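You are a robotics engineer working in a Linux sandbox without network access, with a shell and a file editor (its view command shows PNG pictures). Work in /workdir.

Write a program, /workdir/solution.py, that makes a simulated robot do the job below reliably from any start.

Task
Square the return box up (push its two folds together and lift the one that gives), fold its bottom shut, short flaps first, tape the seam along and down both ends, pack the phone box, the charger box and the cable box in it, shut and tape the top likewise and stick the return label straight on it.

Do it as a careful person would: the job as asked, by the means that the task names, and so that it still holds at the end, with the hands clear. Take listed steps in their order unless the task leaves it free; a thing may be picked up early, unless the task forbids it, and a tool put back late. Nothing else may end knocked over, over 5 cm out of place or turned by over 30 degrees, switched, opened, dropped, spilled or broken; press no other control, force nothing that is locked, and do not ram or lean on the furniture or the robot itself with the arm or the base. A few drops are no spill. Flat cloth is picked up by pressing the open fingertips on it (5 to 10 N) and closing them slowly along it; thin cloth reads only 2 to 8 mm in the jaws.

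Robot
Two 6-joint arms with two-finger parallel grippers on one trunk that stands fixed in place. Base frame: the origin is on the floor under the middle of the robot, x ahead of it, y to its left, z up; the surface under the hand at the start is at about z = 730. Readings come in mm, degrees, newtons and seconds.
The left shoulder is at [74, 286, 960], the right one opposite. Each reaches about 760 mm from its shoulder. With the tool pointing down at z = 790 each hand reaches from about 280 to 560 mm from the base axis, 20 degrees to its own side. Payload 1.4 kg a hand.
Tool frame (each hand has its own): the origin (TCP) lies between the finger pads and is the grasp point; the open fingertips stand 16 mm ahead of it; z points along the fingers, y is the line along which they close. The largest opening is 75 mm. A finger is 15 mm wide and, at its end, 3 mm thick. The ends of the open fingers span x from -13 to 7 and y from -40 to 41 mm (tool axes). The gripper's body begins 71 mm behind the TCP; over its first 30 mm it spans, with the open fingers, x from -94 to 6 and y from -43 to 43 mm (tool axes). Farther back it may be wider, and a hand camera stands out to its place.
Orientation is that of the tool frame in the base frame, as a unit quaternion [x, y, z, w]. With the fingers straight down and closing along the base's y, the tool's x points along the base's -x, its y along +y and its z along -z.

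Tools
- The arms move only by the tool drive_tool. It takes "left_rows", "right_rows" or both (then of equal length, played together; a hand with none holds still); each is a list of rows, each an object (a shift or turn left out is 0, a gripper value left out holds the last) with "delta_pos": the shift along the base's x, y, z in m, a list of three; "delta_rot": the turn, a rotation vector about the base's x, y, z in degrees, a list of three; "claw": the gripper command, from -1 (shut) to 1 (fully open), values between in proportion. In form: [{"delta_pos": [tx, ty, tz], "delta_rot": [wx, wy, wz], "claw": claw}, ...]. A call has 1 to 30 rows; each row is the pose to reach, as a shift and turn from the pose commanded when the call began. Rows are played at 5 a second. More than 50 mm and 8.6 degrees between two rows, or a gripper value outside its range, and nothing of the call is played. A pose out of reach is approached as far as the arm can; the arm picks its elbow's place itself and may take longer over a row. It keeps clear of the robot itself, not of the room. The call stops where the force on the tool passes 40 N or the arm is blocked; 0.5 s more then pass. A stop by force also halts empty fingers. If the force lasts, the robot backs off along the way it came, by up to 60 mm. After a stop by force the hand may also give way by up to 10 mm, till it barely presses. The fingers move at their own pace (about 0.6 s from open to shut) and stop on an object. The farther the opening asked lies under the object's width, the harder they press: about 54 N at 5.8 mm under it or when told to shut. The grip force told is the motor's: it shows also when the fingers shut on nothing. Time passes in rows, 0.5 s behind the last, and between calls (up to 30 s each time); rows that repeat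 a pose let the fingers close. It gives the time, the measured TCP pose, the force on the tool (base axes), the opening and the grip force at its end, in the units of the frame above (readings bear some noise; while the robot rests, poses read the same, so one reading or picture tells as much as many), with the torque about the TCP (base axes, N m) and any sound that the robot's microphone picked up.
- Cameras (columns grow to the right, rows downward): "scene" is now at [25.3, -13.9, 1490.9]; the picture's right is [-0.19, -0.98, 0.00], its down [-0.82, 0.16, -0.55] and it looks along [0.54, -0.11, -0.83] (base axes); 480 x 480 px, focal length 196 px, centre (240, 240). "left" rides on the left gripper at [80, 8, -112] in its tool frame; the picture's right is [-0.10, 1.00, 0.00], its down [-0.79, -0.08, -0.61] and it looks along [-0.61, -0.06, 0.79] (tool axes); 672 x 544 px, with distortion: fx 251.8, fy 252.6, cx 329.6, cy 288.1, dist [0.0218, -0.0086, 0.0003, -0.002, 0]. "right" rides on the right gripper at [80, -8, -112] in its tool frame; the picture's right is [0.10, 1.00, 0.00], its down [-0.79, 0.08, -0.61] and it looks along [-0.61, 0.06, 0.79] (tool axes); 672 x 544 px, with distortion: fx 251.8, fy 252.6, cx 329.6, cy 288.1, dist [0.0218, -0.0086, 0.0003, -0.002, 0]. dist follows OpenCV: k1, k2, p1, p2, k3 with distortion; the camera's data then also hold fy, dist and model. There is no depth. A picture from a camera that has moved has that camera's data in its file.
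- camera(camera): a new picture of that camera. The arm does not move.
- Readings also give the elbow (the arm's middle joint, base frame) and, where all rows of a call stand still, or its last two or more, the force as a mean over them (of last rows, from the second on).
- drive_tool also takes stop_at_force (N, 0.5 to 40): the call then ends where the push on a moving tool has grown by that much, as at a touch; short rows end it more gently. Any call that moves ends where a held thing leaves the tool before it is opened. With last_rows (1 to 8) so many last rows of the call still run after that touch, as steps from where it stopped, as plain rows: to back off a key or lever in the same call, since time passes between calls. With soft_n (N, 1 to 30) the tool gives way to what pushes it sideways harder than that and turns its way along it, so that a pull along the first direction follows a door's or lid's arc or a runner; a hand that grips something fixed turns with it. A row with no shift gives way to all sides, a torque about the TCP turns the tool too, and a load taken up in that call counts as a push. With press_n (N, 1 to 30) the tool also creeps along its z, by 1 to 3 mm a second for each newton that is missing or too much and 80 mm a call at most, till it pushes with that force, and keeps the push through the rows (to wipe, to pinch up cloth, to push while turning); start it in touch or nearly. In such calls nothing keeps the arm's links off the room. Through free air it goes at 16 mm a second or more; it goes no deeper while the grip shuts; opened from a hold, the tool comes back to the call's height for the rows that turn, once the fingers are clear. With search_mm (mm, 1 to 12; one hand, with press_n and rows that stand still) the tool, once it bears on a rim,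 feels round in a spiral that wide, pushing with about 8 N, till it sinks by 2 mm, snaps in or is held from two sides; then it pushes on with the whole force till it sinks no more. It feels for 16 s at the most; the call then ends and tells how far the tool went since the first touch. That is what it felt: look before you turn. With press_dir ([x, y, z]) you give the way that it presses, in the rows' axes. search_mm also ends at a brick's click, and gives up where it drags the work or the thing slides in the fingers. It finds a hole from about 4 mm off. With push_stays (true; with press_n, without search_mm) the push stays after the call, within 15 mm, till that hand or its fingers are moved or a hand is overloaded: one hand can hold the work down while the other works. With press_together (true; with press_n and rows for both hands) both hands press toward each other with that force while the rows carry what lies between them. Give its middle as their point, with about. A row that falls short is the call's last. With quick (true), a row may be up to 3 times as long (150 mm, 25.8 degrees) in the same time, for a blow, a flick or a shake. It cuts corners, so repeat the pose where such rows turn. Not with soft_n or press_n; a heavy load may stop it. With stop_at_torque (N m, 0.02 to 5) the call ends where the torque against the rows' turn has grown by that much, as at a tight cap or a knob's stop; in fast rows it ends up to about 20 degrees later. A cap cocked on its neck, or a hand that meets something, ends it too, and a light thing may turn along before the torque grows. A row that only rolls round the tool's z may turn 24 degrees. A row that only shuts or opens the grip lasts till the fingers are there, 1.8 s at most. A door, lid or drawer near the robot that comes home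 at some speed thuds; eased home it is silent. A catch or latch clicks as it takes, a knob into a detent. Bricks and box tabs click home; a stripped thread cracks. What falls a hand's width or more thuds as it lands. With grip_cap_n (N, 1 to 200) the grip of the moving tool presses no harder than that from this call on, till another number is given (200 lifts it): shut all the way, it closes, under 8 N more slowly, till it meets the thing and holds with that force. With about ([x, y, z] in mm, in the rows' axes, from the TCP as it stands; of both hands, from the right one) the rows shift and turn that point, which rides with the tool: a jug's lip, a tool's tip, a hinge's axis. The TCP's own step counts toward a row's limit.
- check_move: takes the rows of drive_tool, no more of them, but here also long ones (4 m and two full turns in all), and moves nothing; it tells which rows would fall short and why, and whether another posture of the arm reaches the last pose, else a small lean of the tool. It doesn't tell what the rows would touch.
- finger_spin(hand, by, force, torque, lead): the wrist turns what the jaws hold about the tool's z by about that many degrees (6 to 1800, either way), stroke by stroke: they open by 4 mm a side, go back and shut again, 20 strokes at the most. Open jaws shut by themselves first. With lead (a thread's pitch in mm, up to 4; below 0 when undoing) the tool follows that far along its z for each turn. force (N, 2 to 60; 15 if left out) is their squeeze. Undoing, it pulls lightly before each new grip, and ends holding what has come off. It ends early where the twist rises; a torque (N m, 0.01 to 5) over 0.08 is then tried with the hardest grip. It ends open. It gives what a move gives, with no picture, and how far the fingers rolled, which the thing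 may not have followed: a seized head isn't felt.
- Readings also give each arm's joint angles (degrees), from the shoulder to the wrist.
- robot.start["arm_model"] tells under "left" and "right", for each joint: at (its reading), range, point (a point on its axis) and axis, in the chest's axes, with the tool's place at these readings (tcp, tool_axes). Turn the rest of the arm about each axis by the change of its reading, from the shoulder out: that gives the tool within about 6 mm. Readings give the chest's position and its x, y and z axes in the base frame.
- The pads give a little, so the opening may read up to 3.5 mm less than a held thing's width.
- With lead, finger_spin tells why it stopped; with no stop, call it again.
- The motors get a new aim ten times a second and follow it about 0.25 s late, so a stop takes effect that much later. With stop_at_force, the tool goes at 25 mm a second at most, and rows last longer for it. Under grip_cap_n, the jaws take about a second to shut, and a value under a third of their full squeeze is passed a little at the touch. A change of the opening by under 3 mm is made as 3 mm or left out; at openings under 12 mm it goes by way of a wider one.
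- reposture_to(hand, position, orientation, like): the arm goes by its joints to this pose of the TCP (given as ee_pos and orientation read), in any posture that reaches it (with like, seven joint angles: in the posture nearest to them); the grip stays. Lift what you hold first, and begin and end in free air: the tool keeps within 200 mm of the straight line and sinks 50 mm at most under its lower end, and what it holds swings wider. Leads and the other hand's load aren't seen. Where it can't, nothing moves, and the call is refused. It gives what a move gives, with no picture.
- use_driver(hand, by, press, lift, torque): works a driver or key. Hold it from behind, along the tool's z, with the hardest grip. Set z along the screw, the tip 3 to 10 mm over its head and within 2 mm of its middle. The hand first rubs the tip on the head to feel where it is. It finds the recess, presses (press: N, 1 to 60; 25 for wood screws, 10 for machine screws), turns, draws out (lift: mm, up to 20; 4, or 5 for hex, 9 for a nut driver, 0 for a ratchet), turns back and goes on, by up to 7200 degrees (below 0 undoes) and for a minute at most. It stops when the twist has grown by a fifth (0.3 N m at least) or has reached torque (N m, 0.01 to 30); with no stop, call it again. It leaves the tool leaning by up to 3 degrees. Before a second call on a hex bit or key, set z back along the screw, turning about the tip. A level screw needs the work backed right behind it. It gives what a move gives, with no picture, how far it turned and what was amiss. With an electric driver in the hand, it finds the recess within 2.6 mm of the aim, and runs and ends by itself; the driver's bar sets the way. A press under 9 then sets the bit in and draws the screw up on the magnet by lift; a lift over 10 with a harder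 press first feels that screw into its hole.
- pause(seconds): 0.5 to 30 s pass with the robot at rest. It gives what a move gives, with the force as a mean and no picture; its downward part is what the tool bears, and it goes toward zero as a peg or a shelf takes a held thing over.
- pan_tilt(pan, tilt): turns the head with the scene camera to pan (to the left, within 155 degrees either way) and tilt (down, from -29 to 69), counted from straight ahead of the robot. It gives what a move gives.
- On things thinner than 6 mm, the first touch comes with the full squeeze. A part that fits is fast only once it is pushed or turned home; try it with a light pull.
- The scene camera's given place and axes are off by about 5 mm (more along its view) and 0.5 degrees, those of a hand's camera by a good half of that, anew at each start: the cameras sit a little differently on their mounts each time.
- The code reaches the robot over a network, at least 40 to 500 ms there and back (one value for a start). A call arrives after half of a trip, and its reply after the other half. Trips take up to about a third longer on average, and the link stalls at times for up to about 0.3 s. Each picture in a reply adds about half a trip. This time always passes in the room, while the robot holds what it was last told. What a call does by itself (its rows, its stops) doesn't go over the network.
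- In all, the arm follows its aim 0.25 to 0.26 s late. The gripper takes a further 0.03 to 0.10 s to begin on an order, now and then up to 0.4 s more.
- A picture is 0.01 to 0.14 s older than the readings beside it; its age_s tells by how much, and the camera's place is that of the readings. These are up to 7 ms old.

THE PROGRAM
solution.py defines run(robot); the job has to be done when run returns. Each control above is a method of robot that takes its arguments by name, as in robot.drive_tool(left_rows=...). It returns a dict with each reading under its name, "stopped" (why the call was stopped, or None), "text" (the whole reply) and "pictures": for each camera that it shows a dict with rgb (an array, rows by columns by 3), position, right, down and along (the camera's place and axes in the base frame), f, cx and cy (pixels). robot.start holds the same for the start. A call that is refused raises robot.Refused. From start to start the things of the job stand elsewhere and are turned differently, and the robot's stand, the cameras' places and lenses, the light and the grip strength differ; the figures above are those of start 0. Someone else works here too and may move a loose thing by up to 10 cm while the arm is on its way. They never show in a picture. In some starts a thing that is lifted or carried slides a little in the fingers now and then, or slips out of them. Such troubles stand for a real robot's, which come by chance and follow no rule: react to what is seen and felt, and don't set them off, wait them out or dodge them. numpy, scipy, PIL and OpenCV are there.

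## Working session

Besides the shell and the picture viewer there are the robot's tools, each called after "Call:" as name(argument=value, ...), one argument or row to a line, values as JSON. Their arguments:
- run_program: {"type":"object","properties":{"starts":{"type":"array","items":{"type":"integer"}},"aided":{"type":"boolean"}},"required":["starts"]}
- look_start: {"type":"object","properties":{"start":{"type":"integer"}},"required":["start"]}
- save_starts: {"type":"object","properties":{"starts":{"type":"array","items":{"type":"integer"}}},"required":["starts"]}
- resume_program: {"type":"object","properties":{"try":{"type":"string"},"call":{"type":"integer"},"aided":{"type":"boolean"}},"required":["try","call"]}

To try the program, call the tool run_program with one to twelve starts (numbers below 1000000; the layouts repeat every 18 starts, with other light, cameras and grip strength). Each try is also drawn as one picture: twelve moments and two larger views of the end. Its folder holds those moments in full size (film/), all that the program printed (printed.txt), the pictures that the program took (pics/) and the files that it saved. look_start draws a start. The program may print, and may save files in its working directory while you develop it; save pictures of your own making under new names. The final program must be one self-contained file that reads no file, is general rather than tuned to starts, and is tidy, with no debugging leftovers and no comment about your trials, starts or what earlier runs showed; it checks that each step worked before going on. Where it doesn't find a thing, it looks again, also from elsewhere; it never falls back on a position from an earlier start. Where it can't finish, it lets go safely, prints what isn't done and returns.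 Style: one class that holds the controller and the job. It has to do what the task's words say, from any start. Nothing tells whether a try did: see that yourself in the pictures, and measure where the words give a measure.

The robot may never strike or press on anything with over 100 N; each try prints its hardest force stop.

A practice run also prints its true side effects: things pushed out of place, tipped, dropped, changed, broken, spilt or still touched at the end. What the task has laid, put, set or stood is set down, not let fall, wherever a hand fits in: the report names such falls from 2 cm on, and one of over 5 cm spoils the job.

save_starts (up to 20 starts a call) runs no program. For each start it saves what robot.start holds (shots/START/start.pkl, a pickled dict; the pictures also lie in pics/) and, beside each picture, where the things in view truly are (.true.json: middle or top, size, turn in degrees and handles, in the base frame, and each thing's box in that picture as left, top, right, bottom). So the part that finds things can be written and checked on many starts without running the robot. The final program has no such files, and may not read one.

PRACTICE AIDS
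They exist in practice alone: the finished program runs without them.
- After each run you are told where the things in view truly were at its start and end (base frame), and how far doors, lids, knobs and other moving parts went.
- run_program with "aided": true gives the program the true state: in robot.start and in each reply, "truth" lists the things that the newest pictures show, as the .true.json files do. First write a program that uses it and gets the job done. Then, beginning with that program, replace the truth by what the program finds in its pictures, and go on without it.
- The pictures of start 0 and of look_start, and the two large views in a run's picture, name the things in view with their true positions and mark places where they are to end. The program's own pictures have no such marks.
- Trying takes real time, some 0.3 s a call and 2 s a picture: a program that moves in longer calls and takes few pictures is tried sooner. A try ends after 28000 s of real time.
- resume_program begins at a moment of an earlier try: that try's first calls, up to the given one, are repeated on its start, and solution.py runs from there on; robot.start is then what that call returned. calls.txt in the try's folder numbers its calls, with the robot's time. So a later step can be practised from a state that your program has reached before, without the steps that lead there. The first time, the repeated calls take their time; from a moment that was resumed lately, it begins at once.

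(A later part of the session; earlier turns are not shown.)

```bash
cd /workdir; ls; ls src dev; wc src/* dev/*.py; cat src/a_geo.py
```

```text
dev
pics
runs
shots
solution.py
src
start0
tmp
dev:
base.py
camlib.py
ctl0.py
ctl1.py
ctl2.py
dry.py
e1.py
e10.py
e11.py
e12.py
e13.py
e14.py
e15.py
e16.py
e17.py
e18.py
e19.py
e2.py
e20.py
e21.py
e22.py
e23.py
e24.py
e25.py
e26.py
e27.py
e28.py
e29.py
e3.py
e30.py
e31.py
e32.py
e33.py
e34.py
e35.py
e36.py
e37.py
e38.py
e39.py
e4.py
e40.py
e41.py
e42.py
e43.py
e44.py
e45.py
e46.py
e5.py
e6.py
e7.py
e8.py
e9.py
edgefit.py
errmodel.py
ev.py
geo.py
kin.py
lay.py
lg.py
lg2.py
lg3.py
lib.py
lv.py
mk
pr.sh
t1.py
t2.py
t3.py
t4.py
t5.py
t6.py
t7.py
t8.py
v.py

src:
a_geo.py
c_ctl.py
t_kin.py
   180   1084   7177 src/a_geo.py
   210   1304  11699 src/c_ctl.py
    16     53    928 src/t_kin.py
   105    579   3262 dev/base.py
    37     96   2088 dev/camlib.py
    57    293   2507 dev/ctl0.py
   143    787   6204 dev/ctl1.py
   227   1276   9917 dev/ctl2.py
    58    197   3414 dev/dry.py
    28    171   1311 dev/e1.py
    13     85    586 dev/e10.py
    10     31    270 dev/e11.py
    27    196   1209 dev/e12.py
     8     26    223 dev/e13.py
    15     80    582 dev/e14.py
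    13     43    402 dev/e15.py
    14     89    622 dev/e16.py
     8     23    197 dev/e17.py
    11     58    416 dev/e18.py
    30    160   1073 dev/e19.py
    33    148   1305 dev/e2.py
    11     50    405 dev/e20.py
    34    277   1588 dev/e21.py
    25    126    932 dev/e22.py
    26    200   1303 dev/e23.py
    26    208   1319 dev/e24.py
    21    144    916 dev/e25.py
    15    115    730 dev/e26.py
    21     90    745 dev/e27.py
    14     60    468 dev/e28.py
    31    285   1565 dev/e29.py
    59    298   2257 dev/e3.py
    26    269   1464 dev/e30.py
    26    108    779 dev/e31.py
    13     44    303 dev/e32.py
    11     59    473 dev/e33.py
    19    156    893 dev/e34.py
    16     82    494 dev/e35.py
     6     22    148 dev/e36.py
    35    307   1809 dev/e37.py
    13     69    535 dev/e38.py
    28    186   1142 dev/e39.py
    80    528   3151 dev/e4.py
    16     63    610 dev/e40.py
    44    201   1428 dev/e41.py
    28    135    930 dev/e42.py
    12    101    591 dev/e43.py
    18    145    854 dev/e44.py
    23    164   1067 dev/e45.py
    33    231   1547 dev/e46.py
    25    230   1168 dev/e5.py
    37    284   1637 dev/e6.py
    82    553   3231 dev/e7.py
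    31    320   1779 dev/e8.py
     9     17    188 dev/e9.py
    81    235   4484 dev/edgefit.py
    36     95   1778 dev/errmodel.py
    45    194   2700 dev/ev.py
    32    291   1713 dev/geo.py
    22     60    978 dev/kin.py
    29    137   2213 dev/lay.py
    16     56    779 dev/lg.py
     8     20    488 dev/lg2.py
    26    111   1298 dev/lg3.py
   586   4865  28646 dev/lib.py
    26     92   1155 dev/lv.py
    22     75   1211 dev/t1.py
    17     60    648 dev/t2.py
    28     95   1423 dev/t3.py
    30     84   1509 dev/t4.py
    25     71   1369 dev/t5.py
    14     47    779 dev/t6.py
    17     77    859 dev/t7.py
    11     26    591 dev/t8.py
    23     74    900 dev/v.py
  3251  19671 149362 total
"""Square up, fold, tape, pack and label a return box with two soft arms.

Lengths are in mm, angles in degrees, forces in N, all in the base frame.
For the box, u runs along its long walls to the robot's right and w across them, away from it.
"""
import heapq
import itertools
from collections import namedtuple
from types import SimpleNamespace

import cv2
import numpy as np
from scipy.spatial.transform import Rotation

X, Y, Z = np.eye(3)
TABLE = 730.0

# ---------------------------------------------------------------- the robot
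HANDS = ("left", "right")
SIDE = {"left": 1.0, "right": -1.0}
OTHER = {"left": "right", "right": "left"}
LIMITS = np.array([[-148, 173], [-88, 118], [20, 175], [-88, 88], [2, 178], [-118, 118]], float)
STIFFNESS = np.array([80, 80, 80, 10, 10, 10.0])      # N m per radian between command and reading
FLEX = np.array([0.0, 0.1, 0.1, 0.8, 0.8, 0.8])       # degrees per N m between reading and link
PARK = np.array([-38, -5, 85, 62, 90, 0.0])
OPEN = 75.0
TCP = np.zeros(3)
TIP = np.array([-3.0, 0, 16])
FINGER = np.array([(16, -13, 3), (-11, -23, 10), (-30, -42, 19), (-48, -68, 30), (-56, -90, 32), (-71, -94, 32)], float)
GRIPPER = np.array([(x, y, z, 0) for x in np.linspace(-94, 6, 6) for y in np.linspace(-43, 43, 5) for z in (-71, -87)]
                   + [(-44, 0, z, 32) for z in (-100, -125, -150, -175)]
                   + [(x, 0, -122, 6) for x in (0, 20, 40, 60)] + [(85, 0, -118, 21)], float)

Spot = namedtuple("Spot", "point axes at opening push", defaults=(TIP, None, TCP))
Spot.__doc__ = "The tool, turned to axes, has its point `at` on `point` and exerts the force `push` there."


def unit(v):
    return np.asarray(v, float) / np.linalg.norm(v)


def cos(angle):
    return np.cos(np.radians(angle))


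def sin(angle):
    return np.sin(np.radians(angle))


def heading(angle):
    return cos(angle) * X + sin(angle) * Y


def bearing(v):
    return np.degrees(np.arctan2(v[1], v[0]))


def wrap(angle, period=360):
    return (angle + period / 2) % period - period / 2


def turned(rotvec):
    return Rotation.from_rotvec(np.radians(rotvec)).as_matrix()


def turn_of(matrix):
    return np.degrees(Rotation.from_matrix(matrix).as_rotvec())


def frame(z, x):
    """Axes with this z, and with x as near to the given one as may be."""
    z = unit(z)
    x = unit(x - (x @ z) * z)
    return np.column_stack([x, np.cross(z, x), z])


def pose_of(spot):
    return spot.point - spot.axes @ spot.at, spot.axes


def moved(spot, shift=TCP, **changes):
    return spot._replace(point=spot.point + shift, **changes)


def arm_chain(hand, q):
    """Shoulder, elbow, knuckle, wrist and TCP, and the tool's axes, for one or many sets of joint angles."""
    side = SIDE[hand]
    swing, shoulder, elbow, knuckle, yaw, roll = np.moveaxis(q, -1, 0)[..., None]
    out = cos(swing) * X - side * sin(swing) * Y

    def ray(angle):
        return sin(angle) * out + cos(angle) * Z

    pitch = shoulder + elbow + knuckle
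    z = sin(yaw) * ray(pitch) - side * cos(yaw) * np.cross(Z, out)
    x = cos(roll) * ray(pitch + 90) - side * sin(roll) * np.cross(z, ray(pitch + 90))
    links = [np.array([60, 300 * side, 960]) + 20 * out, 264 * ray(shoulder),
             245 * ray(shoulder + elbow) + 60 * ray(shoulder + elbow - 90), 74 * ray(pitch), 166.3 * z + 44 * x]
    return np.cumsum(np.stack(links, -2), -2), np.stack([x, np.cross(z, x), z], -1)


def tool_pose(hand, q):
    points, axes = arm_chain(hand, q)
    return points[..., 4, :], axes


def joints_for(hand, position, axes):
    """Joint angles that give a pose of the TCP; NaN where it is out of reach."""
    side = SIDE[hand]
    x, z = axes[:, 0], axes[:, 2]
    wrist = position - 166.3 * z - 44 * x - [60, 300 * side, 960]
    out = heading(bearing(wrist))
    pitch = wrap(np.degrees(np.arctan2(z @ out, z[2])) - 135) + 135
    far, high = wrist @ out - 20 - 74 * sin(pitch), wrist[2] - 74 * cos(pitch)
    upper, lower = 264.0, np.hypot(245, 60)
    stretch = (far ** 2 + high ** 2 - upper ** 2 - lower ** 2) / (2 * upper * lower)
    if abs(stretch) > 1:
        return np.full(6, np.nan)
    bend = np.degrees(np.arccos(stretch))
    shoulder = np.degrees(np.arctan2(far, high) - np.arctan2(lower * sin(bend), upper + lower * cos(bend)))
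    elbow = bend + np.degrees(np.arctan2(60, 245))
    yaw = np.degrees(np.arcsin(np.clip(z[1] * out[0] - z[0] * out[1], -1, 1)))
    level = cos(pitch) * out - sin(pitch) * Z
    roll = np.degrees(np.arctan2(np.linalg.det([level, x, z]), level @ x))
    return np.array([-side * bearing(wrist), shoulder, elbow, pitch - shoulder - elbow, 90 + side * yaw, -side * roll])


def joint_room(q):
    """How far the joint nearest to its end is from it."""
    return np.nan_to_num(np.minimum(q - LIMITS[:, 0], LIMITS[:, 1] - q).min(-1), nan=-99)


def joint_torques(hand, q, loads):
    """Torques (N m) that forces at points of the tool, given as (point, force), put on the joints."""
    (shoulder, elbow, knuckle, wrist, tcp), axes = arm_chain(hand, q)
    side = SIDE[hand]
    across = heading(90 - side * q[0])
    pivots = np.array([[60, 300 * side, 960], shoulder, elbow, knuckle, wrist, wrist])
    spins = np.array([-side * Z, across, across, across, -side * unit(np.cross(across, wrist - knuckle)), -side * axes[:, 2]])
    moment = sum((np.cross(tcp + axes @ at - pivots, force) for at, force in loads), np.zeros((6, 3)))
    return (spins * moment).sum(1) / 1000


def hand_balls(opening):
    """The gripper as balls (x, y, z, radius) in the tool's axes."""
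    balls = []
    for z in (16, 7, -2, -11, -20, -30, -40, -48, -56, -68):
        back, thick = (np.interp(-z, -FINGER[:, 0], FINGER[:, i]) for i in (1, 2))
        for x in np.linspace(back, 6, 2 + int((6 - back) / 24)):
            balls += [(x, s * (opening / 2 + t), z, 0) for s in (1, -1) for t in (0, thick)]
    return np.vstack([balls, GRIPPER])


def arm_balls(hand, q, balls):
    """The given balls of the hand and those of the arm's links in the base frame."""
    points, axes = arm_chain(hand, q)
    on_hand = points[..., 4:, :] + balls[:, :3] @ np.swapaxes(axes, -1, -2)
    place = np.r_[0.2:1:0.2, 1:2.01:0.125, 2.5, 3]
    share = np.maximum(0, 1 - np.abs(place[:, None] - np.arange(5)))
    radii = np.r_[balls[:, 3], np.interp(place, (0, 1, 1.3, 2, 3), (44, 52, 52, 40, 36))]
    centres = np.concatenate([on_hand, share @ points], -2)
    return np.concatenate([centres, np.broadcast_to(radii[:, None], centres.shape[:-1] + (1,))], -1)


def block(centre, size, axes=np.eye(3)):
    return np.asarray(centre, float), axes, np.asarray(size, float) / 2


def gap(balls, blocks):
    """The least distance from the balls (..., n, 4) to any of the blocks; below zero inside."""
    least = np.full(balls.shape[:-2], 999.0)
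    for centre, axes, half in blocks:
        d = np.abs((balls[..., :3] - centre) @ axes) - half
        away = np.sqrt((np.maximum(d, 0) ** 2).sum(-1)) + np.minimum(d.max(-1), 0) - balls[..., 3]
        least = np.minimum(least, away.min(-1))
    return least


TRUNK = [block((0, 0, 905), (400, 900, 30)), block((0, 0, 1200), (120, 120, 600))]
TABLE_TOP = block((500, 0, TABLE - 100), (2000, 3000, 200))
```

```bash
cd /workdir; cat src/c_ctl.py
```

```text
class Packer:
    """The controller and the job. A step that goes wrong raises RuntimeError."""

    def __init__(self, robot):
        self.robot = robot
        self.now = robot.start
        self.offsets = {hand: np.zeros(6) for hand in HANDS}
        self.mounts = {camera: np.zeros(6) for camera in HANDS + ("scene",)}
        self.opening = {hand: self.width(hand) for hand in HANDS}
        self.held = dict.fromkeys(HANDS)
        self.command, self.aim, self.give = {}, {}, {}
        self.things = {}
        self.stance = "flat"
        self.shut_ends = 0
        self.heard = []
        self.random = np.random.default_rng(0)

    # ------------------------------------------------------------ readings
    def width(self, hand):
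        return self.now[hand + "_gripper_width"]

    def reading(self, hand):
        return np.array(self.now[hand + "_ee_pos"], float), Rotation.from_quat(self.now[hand + "_orientation"]).as_matrix()

    def read_joints(self, hand):
        return np.delete(np.array(self.now[hand + "_joint angles"], float), 2)

    def weights(self, hand):
        held = self.held[hand]
        return [(held.centre, -held.weight * Z)] if held else []

    def slack(self, hand, q, loads):
        """True joint angles less their readings."""
        return self.offsets[hand] + FLEX * joint_torques(hand, q, loads + [(np.array([-44, 0, -96.0]), -9 * Z)])

    def joints(self, hand):
        q = self.read_joints(hand)
        return q + self.slack(hand, q, self.weights(hand))

    def where(self, hand, at=TIP):
        position, axes = tool_pose(hand, self.joints(hand))
        return position + axes @ at

    def miss(self, hand):
        """From the aim to where that point of the tool has got to."""
        return self.where(hand, self.aim[hand].at) - self.aim[hand].point

    # ------------------------------------------------------------ motion
    def rebase(self):
        """Take the arms' present poses as their commands."""
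        for hand in HANDS:
            position, axes = self.reading(hand)
            try:
                self.now = self.robot.reposture_to(hand=hand, position=position.tolist(), orientation=Rotation.from_matrix(axes).as_quat().tolist(),
                                                   like=list(self.now[hand + "_joint angles"]))
            except self.robot.Refused:
                pass
            self.command[hand] = position, axes
            q = joints_for(hand, position, axes)
            self.give[hand] = self.slack(hand, q, self.weights(hand))
            self.aim[hand] = Spot(*tool_pose(hand, q + self.give[hand]), TCP)

    def give_at(self, hand, spot):
        """True joint angles less those to command, so that the soft arm holds the spot with its push."""
        q = joints_for(hand, *pose_of(spot))
        loads = self.weights(hand) + [(spot.at, -spot.push)]
        return self.slack(hand, q, loads) + np.degrees(joint_torques(hand, q, loads) / STIFFNESS)

    def go(self, step=30.0, turn=6.0, rows=1, **paths):
        """Lead one hand or both in straight lines through a spot or a list of them."""
        paths = {hand: path if isinstance(path, list) else [path] for hand, path in paths.items()}
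        commands = {hand: [] for hand in paths}
        last = {hand: (self.aim[hand], self.give[hand], self.opening[hand]) for hand in paths}
        for index in range(max(map(len, paths.values()))):
            legs, count = {}, rows
            for hand, path in paths.items():
                spot = path[min(index, len(path) - 1)]
                if joint_room(joints_for(hand, *pose_of(spot))) < -1:
                    raise RuntimeError(f"the {hand} hand cannot reach its aim")
                position, axes = pose_of(last[hand][0])
                start, spin = position + axes @ spot.at, turn_of(spot.axes @ axes.T)
                legs[hand] = spot, start, axes, spin
                count = max(count, int(np.ceil(max(np.linalg.norm(spot.point - start) / step, np.linalg.norm(spin) / turn))))
            for hand, (spot, start, axes, spin) in legs.items():
                _, give0, opening0 = last[hand]
                give, opening = self.give_at(hand, spot), opening0 if spot.opening is None else spot.opening
                for t in np.arange(1, count + 1) / count:
                    q = joints_for(hand, *pose_of(Spot(start + t * (spot.point - start), turned(t * spin) @ axes, spot.at)))
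                    if np.isnan(q[0]):
                        raise RuntimeError(f"the {hand} hand's way is out of reach")
                    commands[hand].append((*tool_pose(hand, q - give0 - t * (give - give0)), opening0 + t * (opening - opening0)))
                last[hand] = spot, give, opening
        self.play(commands)
        for hand in paths:
            self.aim[hand], self.give[hand], self.opening[hand] = last[hand]

    def play(self, commands, **options):
        """Send commanded poses and openings as rows, splitting steps that are too long for one."""
        rows = {hand: [] for hand in commands}
        for poses in zip(*commands.values()):
            before = [row[-1] if row else self.command[hand] for hand, row in rows.items()]
            steps = [(b[0] - a[0], turn_of(b[1] @ a[1].T)) for a, b in zip(before, poses)]
            count = 1 + int(max(max(np.linalg.norm(shift) / 48, np.linalg.norm(spin) / 8.3) for shift, spin in steps))
            for row, a, b, (shift, spin) in zip(rows.values(), before, poses, steps):
                row += [(a[0] + t * shift, turned(t * spin) @ a[1], b[2]) for t in np.arange(1, count + 1) / count]
        for first in range(0, max(map(len, rows.values())), 30):
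            call = {}
            for hand, row in rows.items():
                position, axes = self.command[hand]
                call[hand + "_rows"] = [{"delta_pos": ((p - position) / 1000).tolist(), "delta_rot": turn_of(a @ axes.T).tolist(),
                                         "claw": float(np.clip(2 * opening / OPEN - 1, -1, 1))} for p, a, opening in row[first:first + 30]]
                self.command[hand] = row[first:first + 30][-1][:2]
            self.now = self.robot.drive_tool(**call, **options)
            self.heard += str(self.now.get("heard", "")).replace(",", " ").split()
            trouble = self.now["stopped"] or next((key for key in self.now if "out of reach" in key), None)
            if trouble:
                if "left the tool" in trouble:
                    self.held.update({hand: None for hand in HANDS if hand + " hand" in trouble})
                self.rebase()
                raise RuntimeError(trouble)

    def grip(self, hand, opening, force=200):
        """Work the fingers with the arm still, and give the width they come to."""
        self.opening[hand] = opening
        self.play({hand: [(*self.command[hand], opening)] * (3 if opening else 6)}, grip_cap_n=force)
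        return self.width(hand)

    def shift(self, hand, by, **options):
        """Move straight on from the aim and stop pushing."""
        self.go(**{hand: moved(self.aim[hand], by, push=TCP, opening=None)}, **options)

    # ------------------------------------------------------------ finding a way
    def balls(self, hand, opening=None):
        balls = hand_balls(self.opening[hand] if opening is None else opening)
        return np.vstack([balls, self.held[hand].balls]) if self.held[hand] else balls

    def obstacles(self, but=()):
        carried = [held.name for held in self.held.values() if held]
        return [part for name, state in self.things.items() if name not in (*but, *carried) for part in self.bulk(name, state)]

    def clearance(self, hand, q, balls, blocks):
        """Room between the arm at joint angles q (n, 6) and the blocks, the table, the trunk and the other arm."""
        mine = arm_balls(hand, q, balls)
        theirs = arm_balls(OTHER[hand], self.joints(OTHER[hand]), self.balls(OTHER[hand]))
        theirs = theirs[(np.arange(len(theirs)) % 7 == 0) | (theirs[:, 3] > 15)]
        some = mine[:, (np.arange(mine.shape[1]) % 5 == 0) | (mine[0, :, 3] > 15)]
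        apart = np.linalg.norm(some[:, :, None, :3] - theirs[:, :3], axis=-1) - some[:, :, None, 3] - theirs[:, 3]
        return np.minimum(gap(mine, blocks + TRUNK + [TABLE_TOP]), apart.min((1, 2)) - 22)

    def route(self, hand, start, goal, balls, blocks):
        """Joint angles along the shortest way found that keeps clear of everything."""
        ends = np.array([start, goal])
        ends_room, ends_balls = self.clearance(hand, ends, balls, blocks), arm_balls(hand, ends, balls[::16])[..., :3]

        def free(q, room):
            off = np.linalg.norm(arm_balls(hand, q, balls[::16])[:, None, :, :3] - ends_balls, axis=-1).max(-1)
            return self.clearance(hand, q, balls, blocks) >= np.minimum(room, (ends_room - 2 + 0.12 * off).min(-1))

        def length(a, b):
            return np.linalg.norm((b - a) * [9, 9, 7, 4.5, 3.5, 3], axis=-1)

        def between(a, b):
            return np.linspace(a, b, 2 + int(length(a, b) / 22))

        if free(between(start, goal), 35).all():
            return ends
        lifts = [joints_for(hand, p + rise * Z - back * axes[:, 2], axes) for p, axes in zip(*tool_pose(hand, ends))
                 for rise, back in ((50, 0), (120, 0), (200, 0), (0, 70), (60, 70))]
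        for room, spread in ((35, 1.0), (22, 1.3), (12, 1.6)):
            loose = start + self.random.uniform(-0.1, 1.1, (60, 1)).clip(0, 1) * (goal - start)
            loose += spread * self.random.normal([0, -12, -4, 0, 0, 0], [12, 12, 14, 20, 14, 18], (60, 6))
            nodes = np.vstack([lifts, loose])
            nodes = nodes[joint_room(nodes) > 7]
            nodes = np.vstack([ends, nodes[free(nodes, room)]])
            queue, reached = [(0.0, 0.0, (0,))], set()
            while queue:
                _, cost, way = heapq.heappop(queue)
                if way[-1] in reached or len(way) > 1 and not free(between(*nodes[list(way[-2:])]), room).all():
                    continue
                if way[-1] == 1:
                    return nodes[list(way)]
                reached.add(way[-1])
                for i in set(range(len(nodes))) - reached:
                    further = cost + length(nodes[way[-1]], nodes[i]) + 40
                    heapq.heappush(queue, (further + length(nodes[i], goal), further, way + (i,)))
        raise RuntimeError(f"no free way for the {hand} hand")

    def travel(self, hand, spot, but=()):
        """Bring the hand to the spot through free air, round whatever is in the way."""
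        goal = joints_for(hand, *pose_of(spot))
        if joint_room(goal) < 0:
            raise RuntimeError(f"the {hand} hand cannot reach its aim")
        opening = self.opening[hand] if spot.opening is None else spot.opening
        start = joints_for(hand, *pose_of(self.aim[hand]))
        way = self.route(hand, start, goal, self.balls(hand, max(opening, self.opening[hand])), self.obstacles(but))
        spots = []
        for a, b in zip(way, way[1:]):
            positions, axes = tool_pose(hand, np.linspace(a, b, 9))
            count = 1 + int(max(np.linalg.norm(np.diff(positions, axis=0), axis=1).max() / 34,
                                np.linalg.norm(turn_of(axes[1:] @ axes[:-1].transpose(0, 2, 1)), axis=1).max() / 7) * 8)
            spots += [Spot(*tool_pose(hand, a + t * (b - a)), TCP) for t in np.r_[1:count + 1, count] / count]
        spots[-1] = spot
        self.go(step=48, turn=8.3, **{hand: spots})

    def park(self, *hands):
        for hand in hands or HANDS:
            if np.abs(self.joints(hand) - PARK).max() > 4:
                self.travel(hand, Spot(*tool_pose(hand, PARK), TCP))
```

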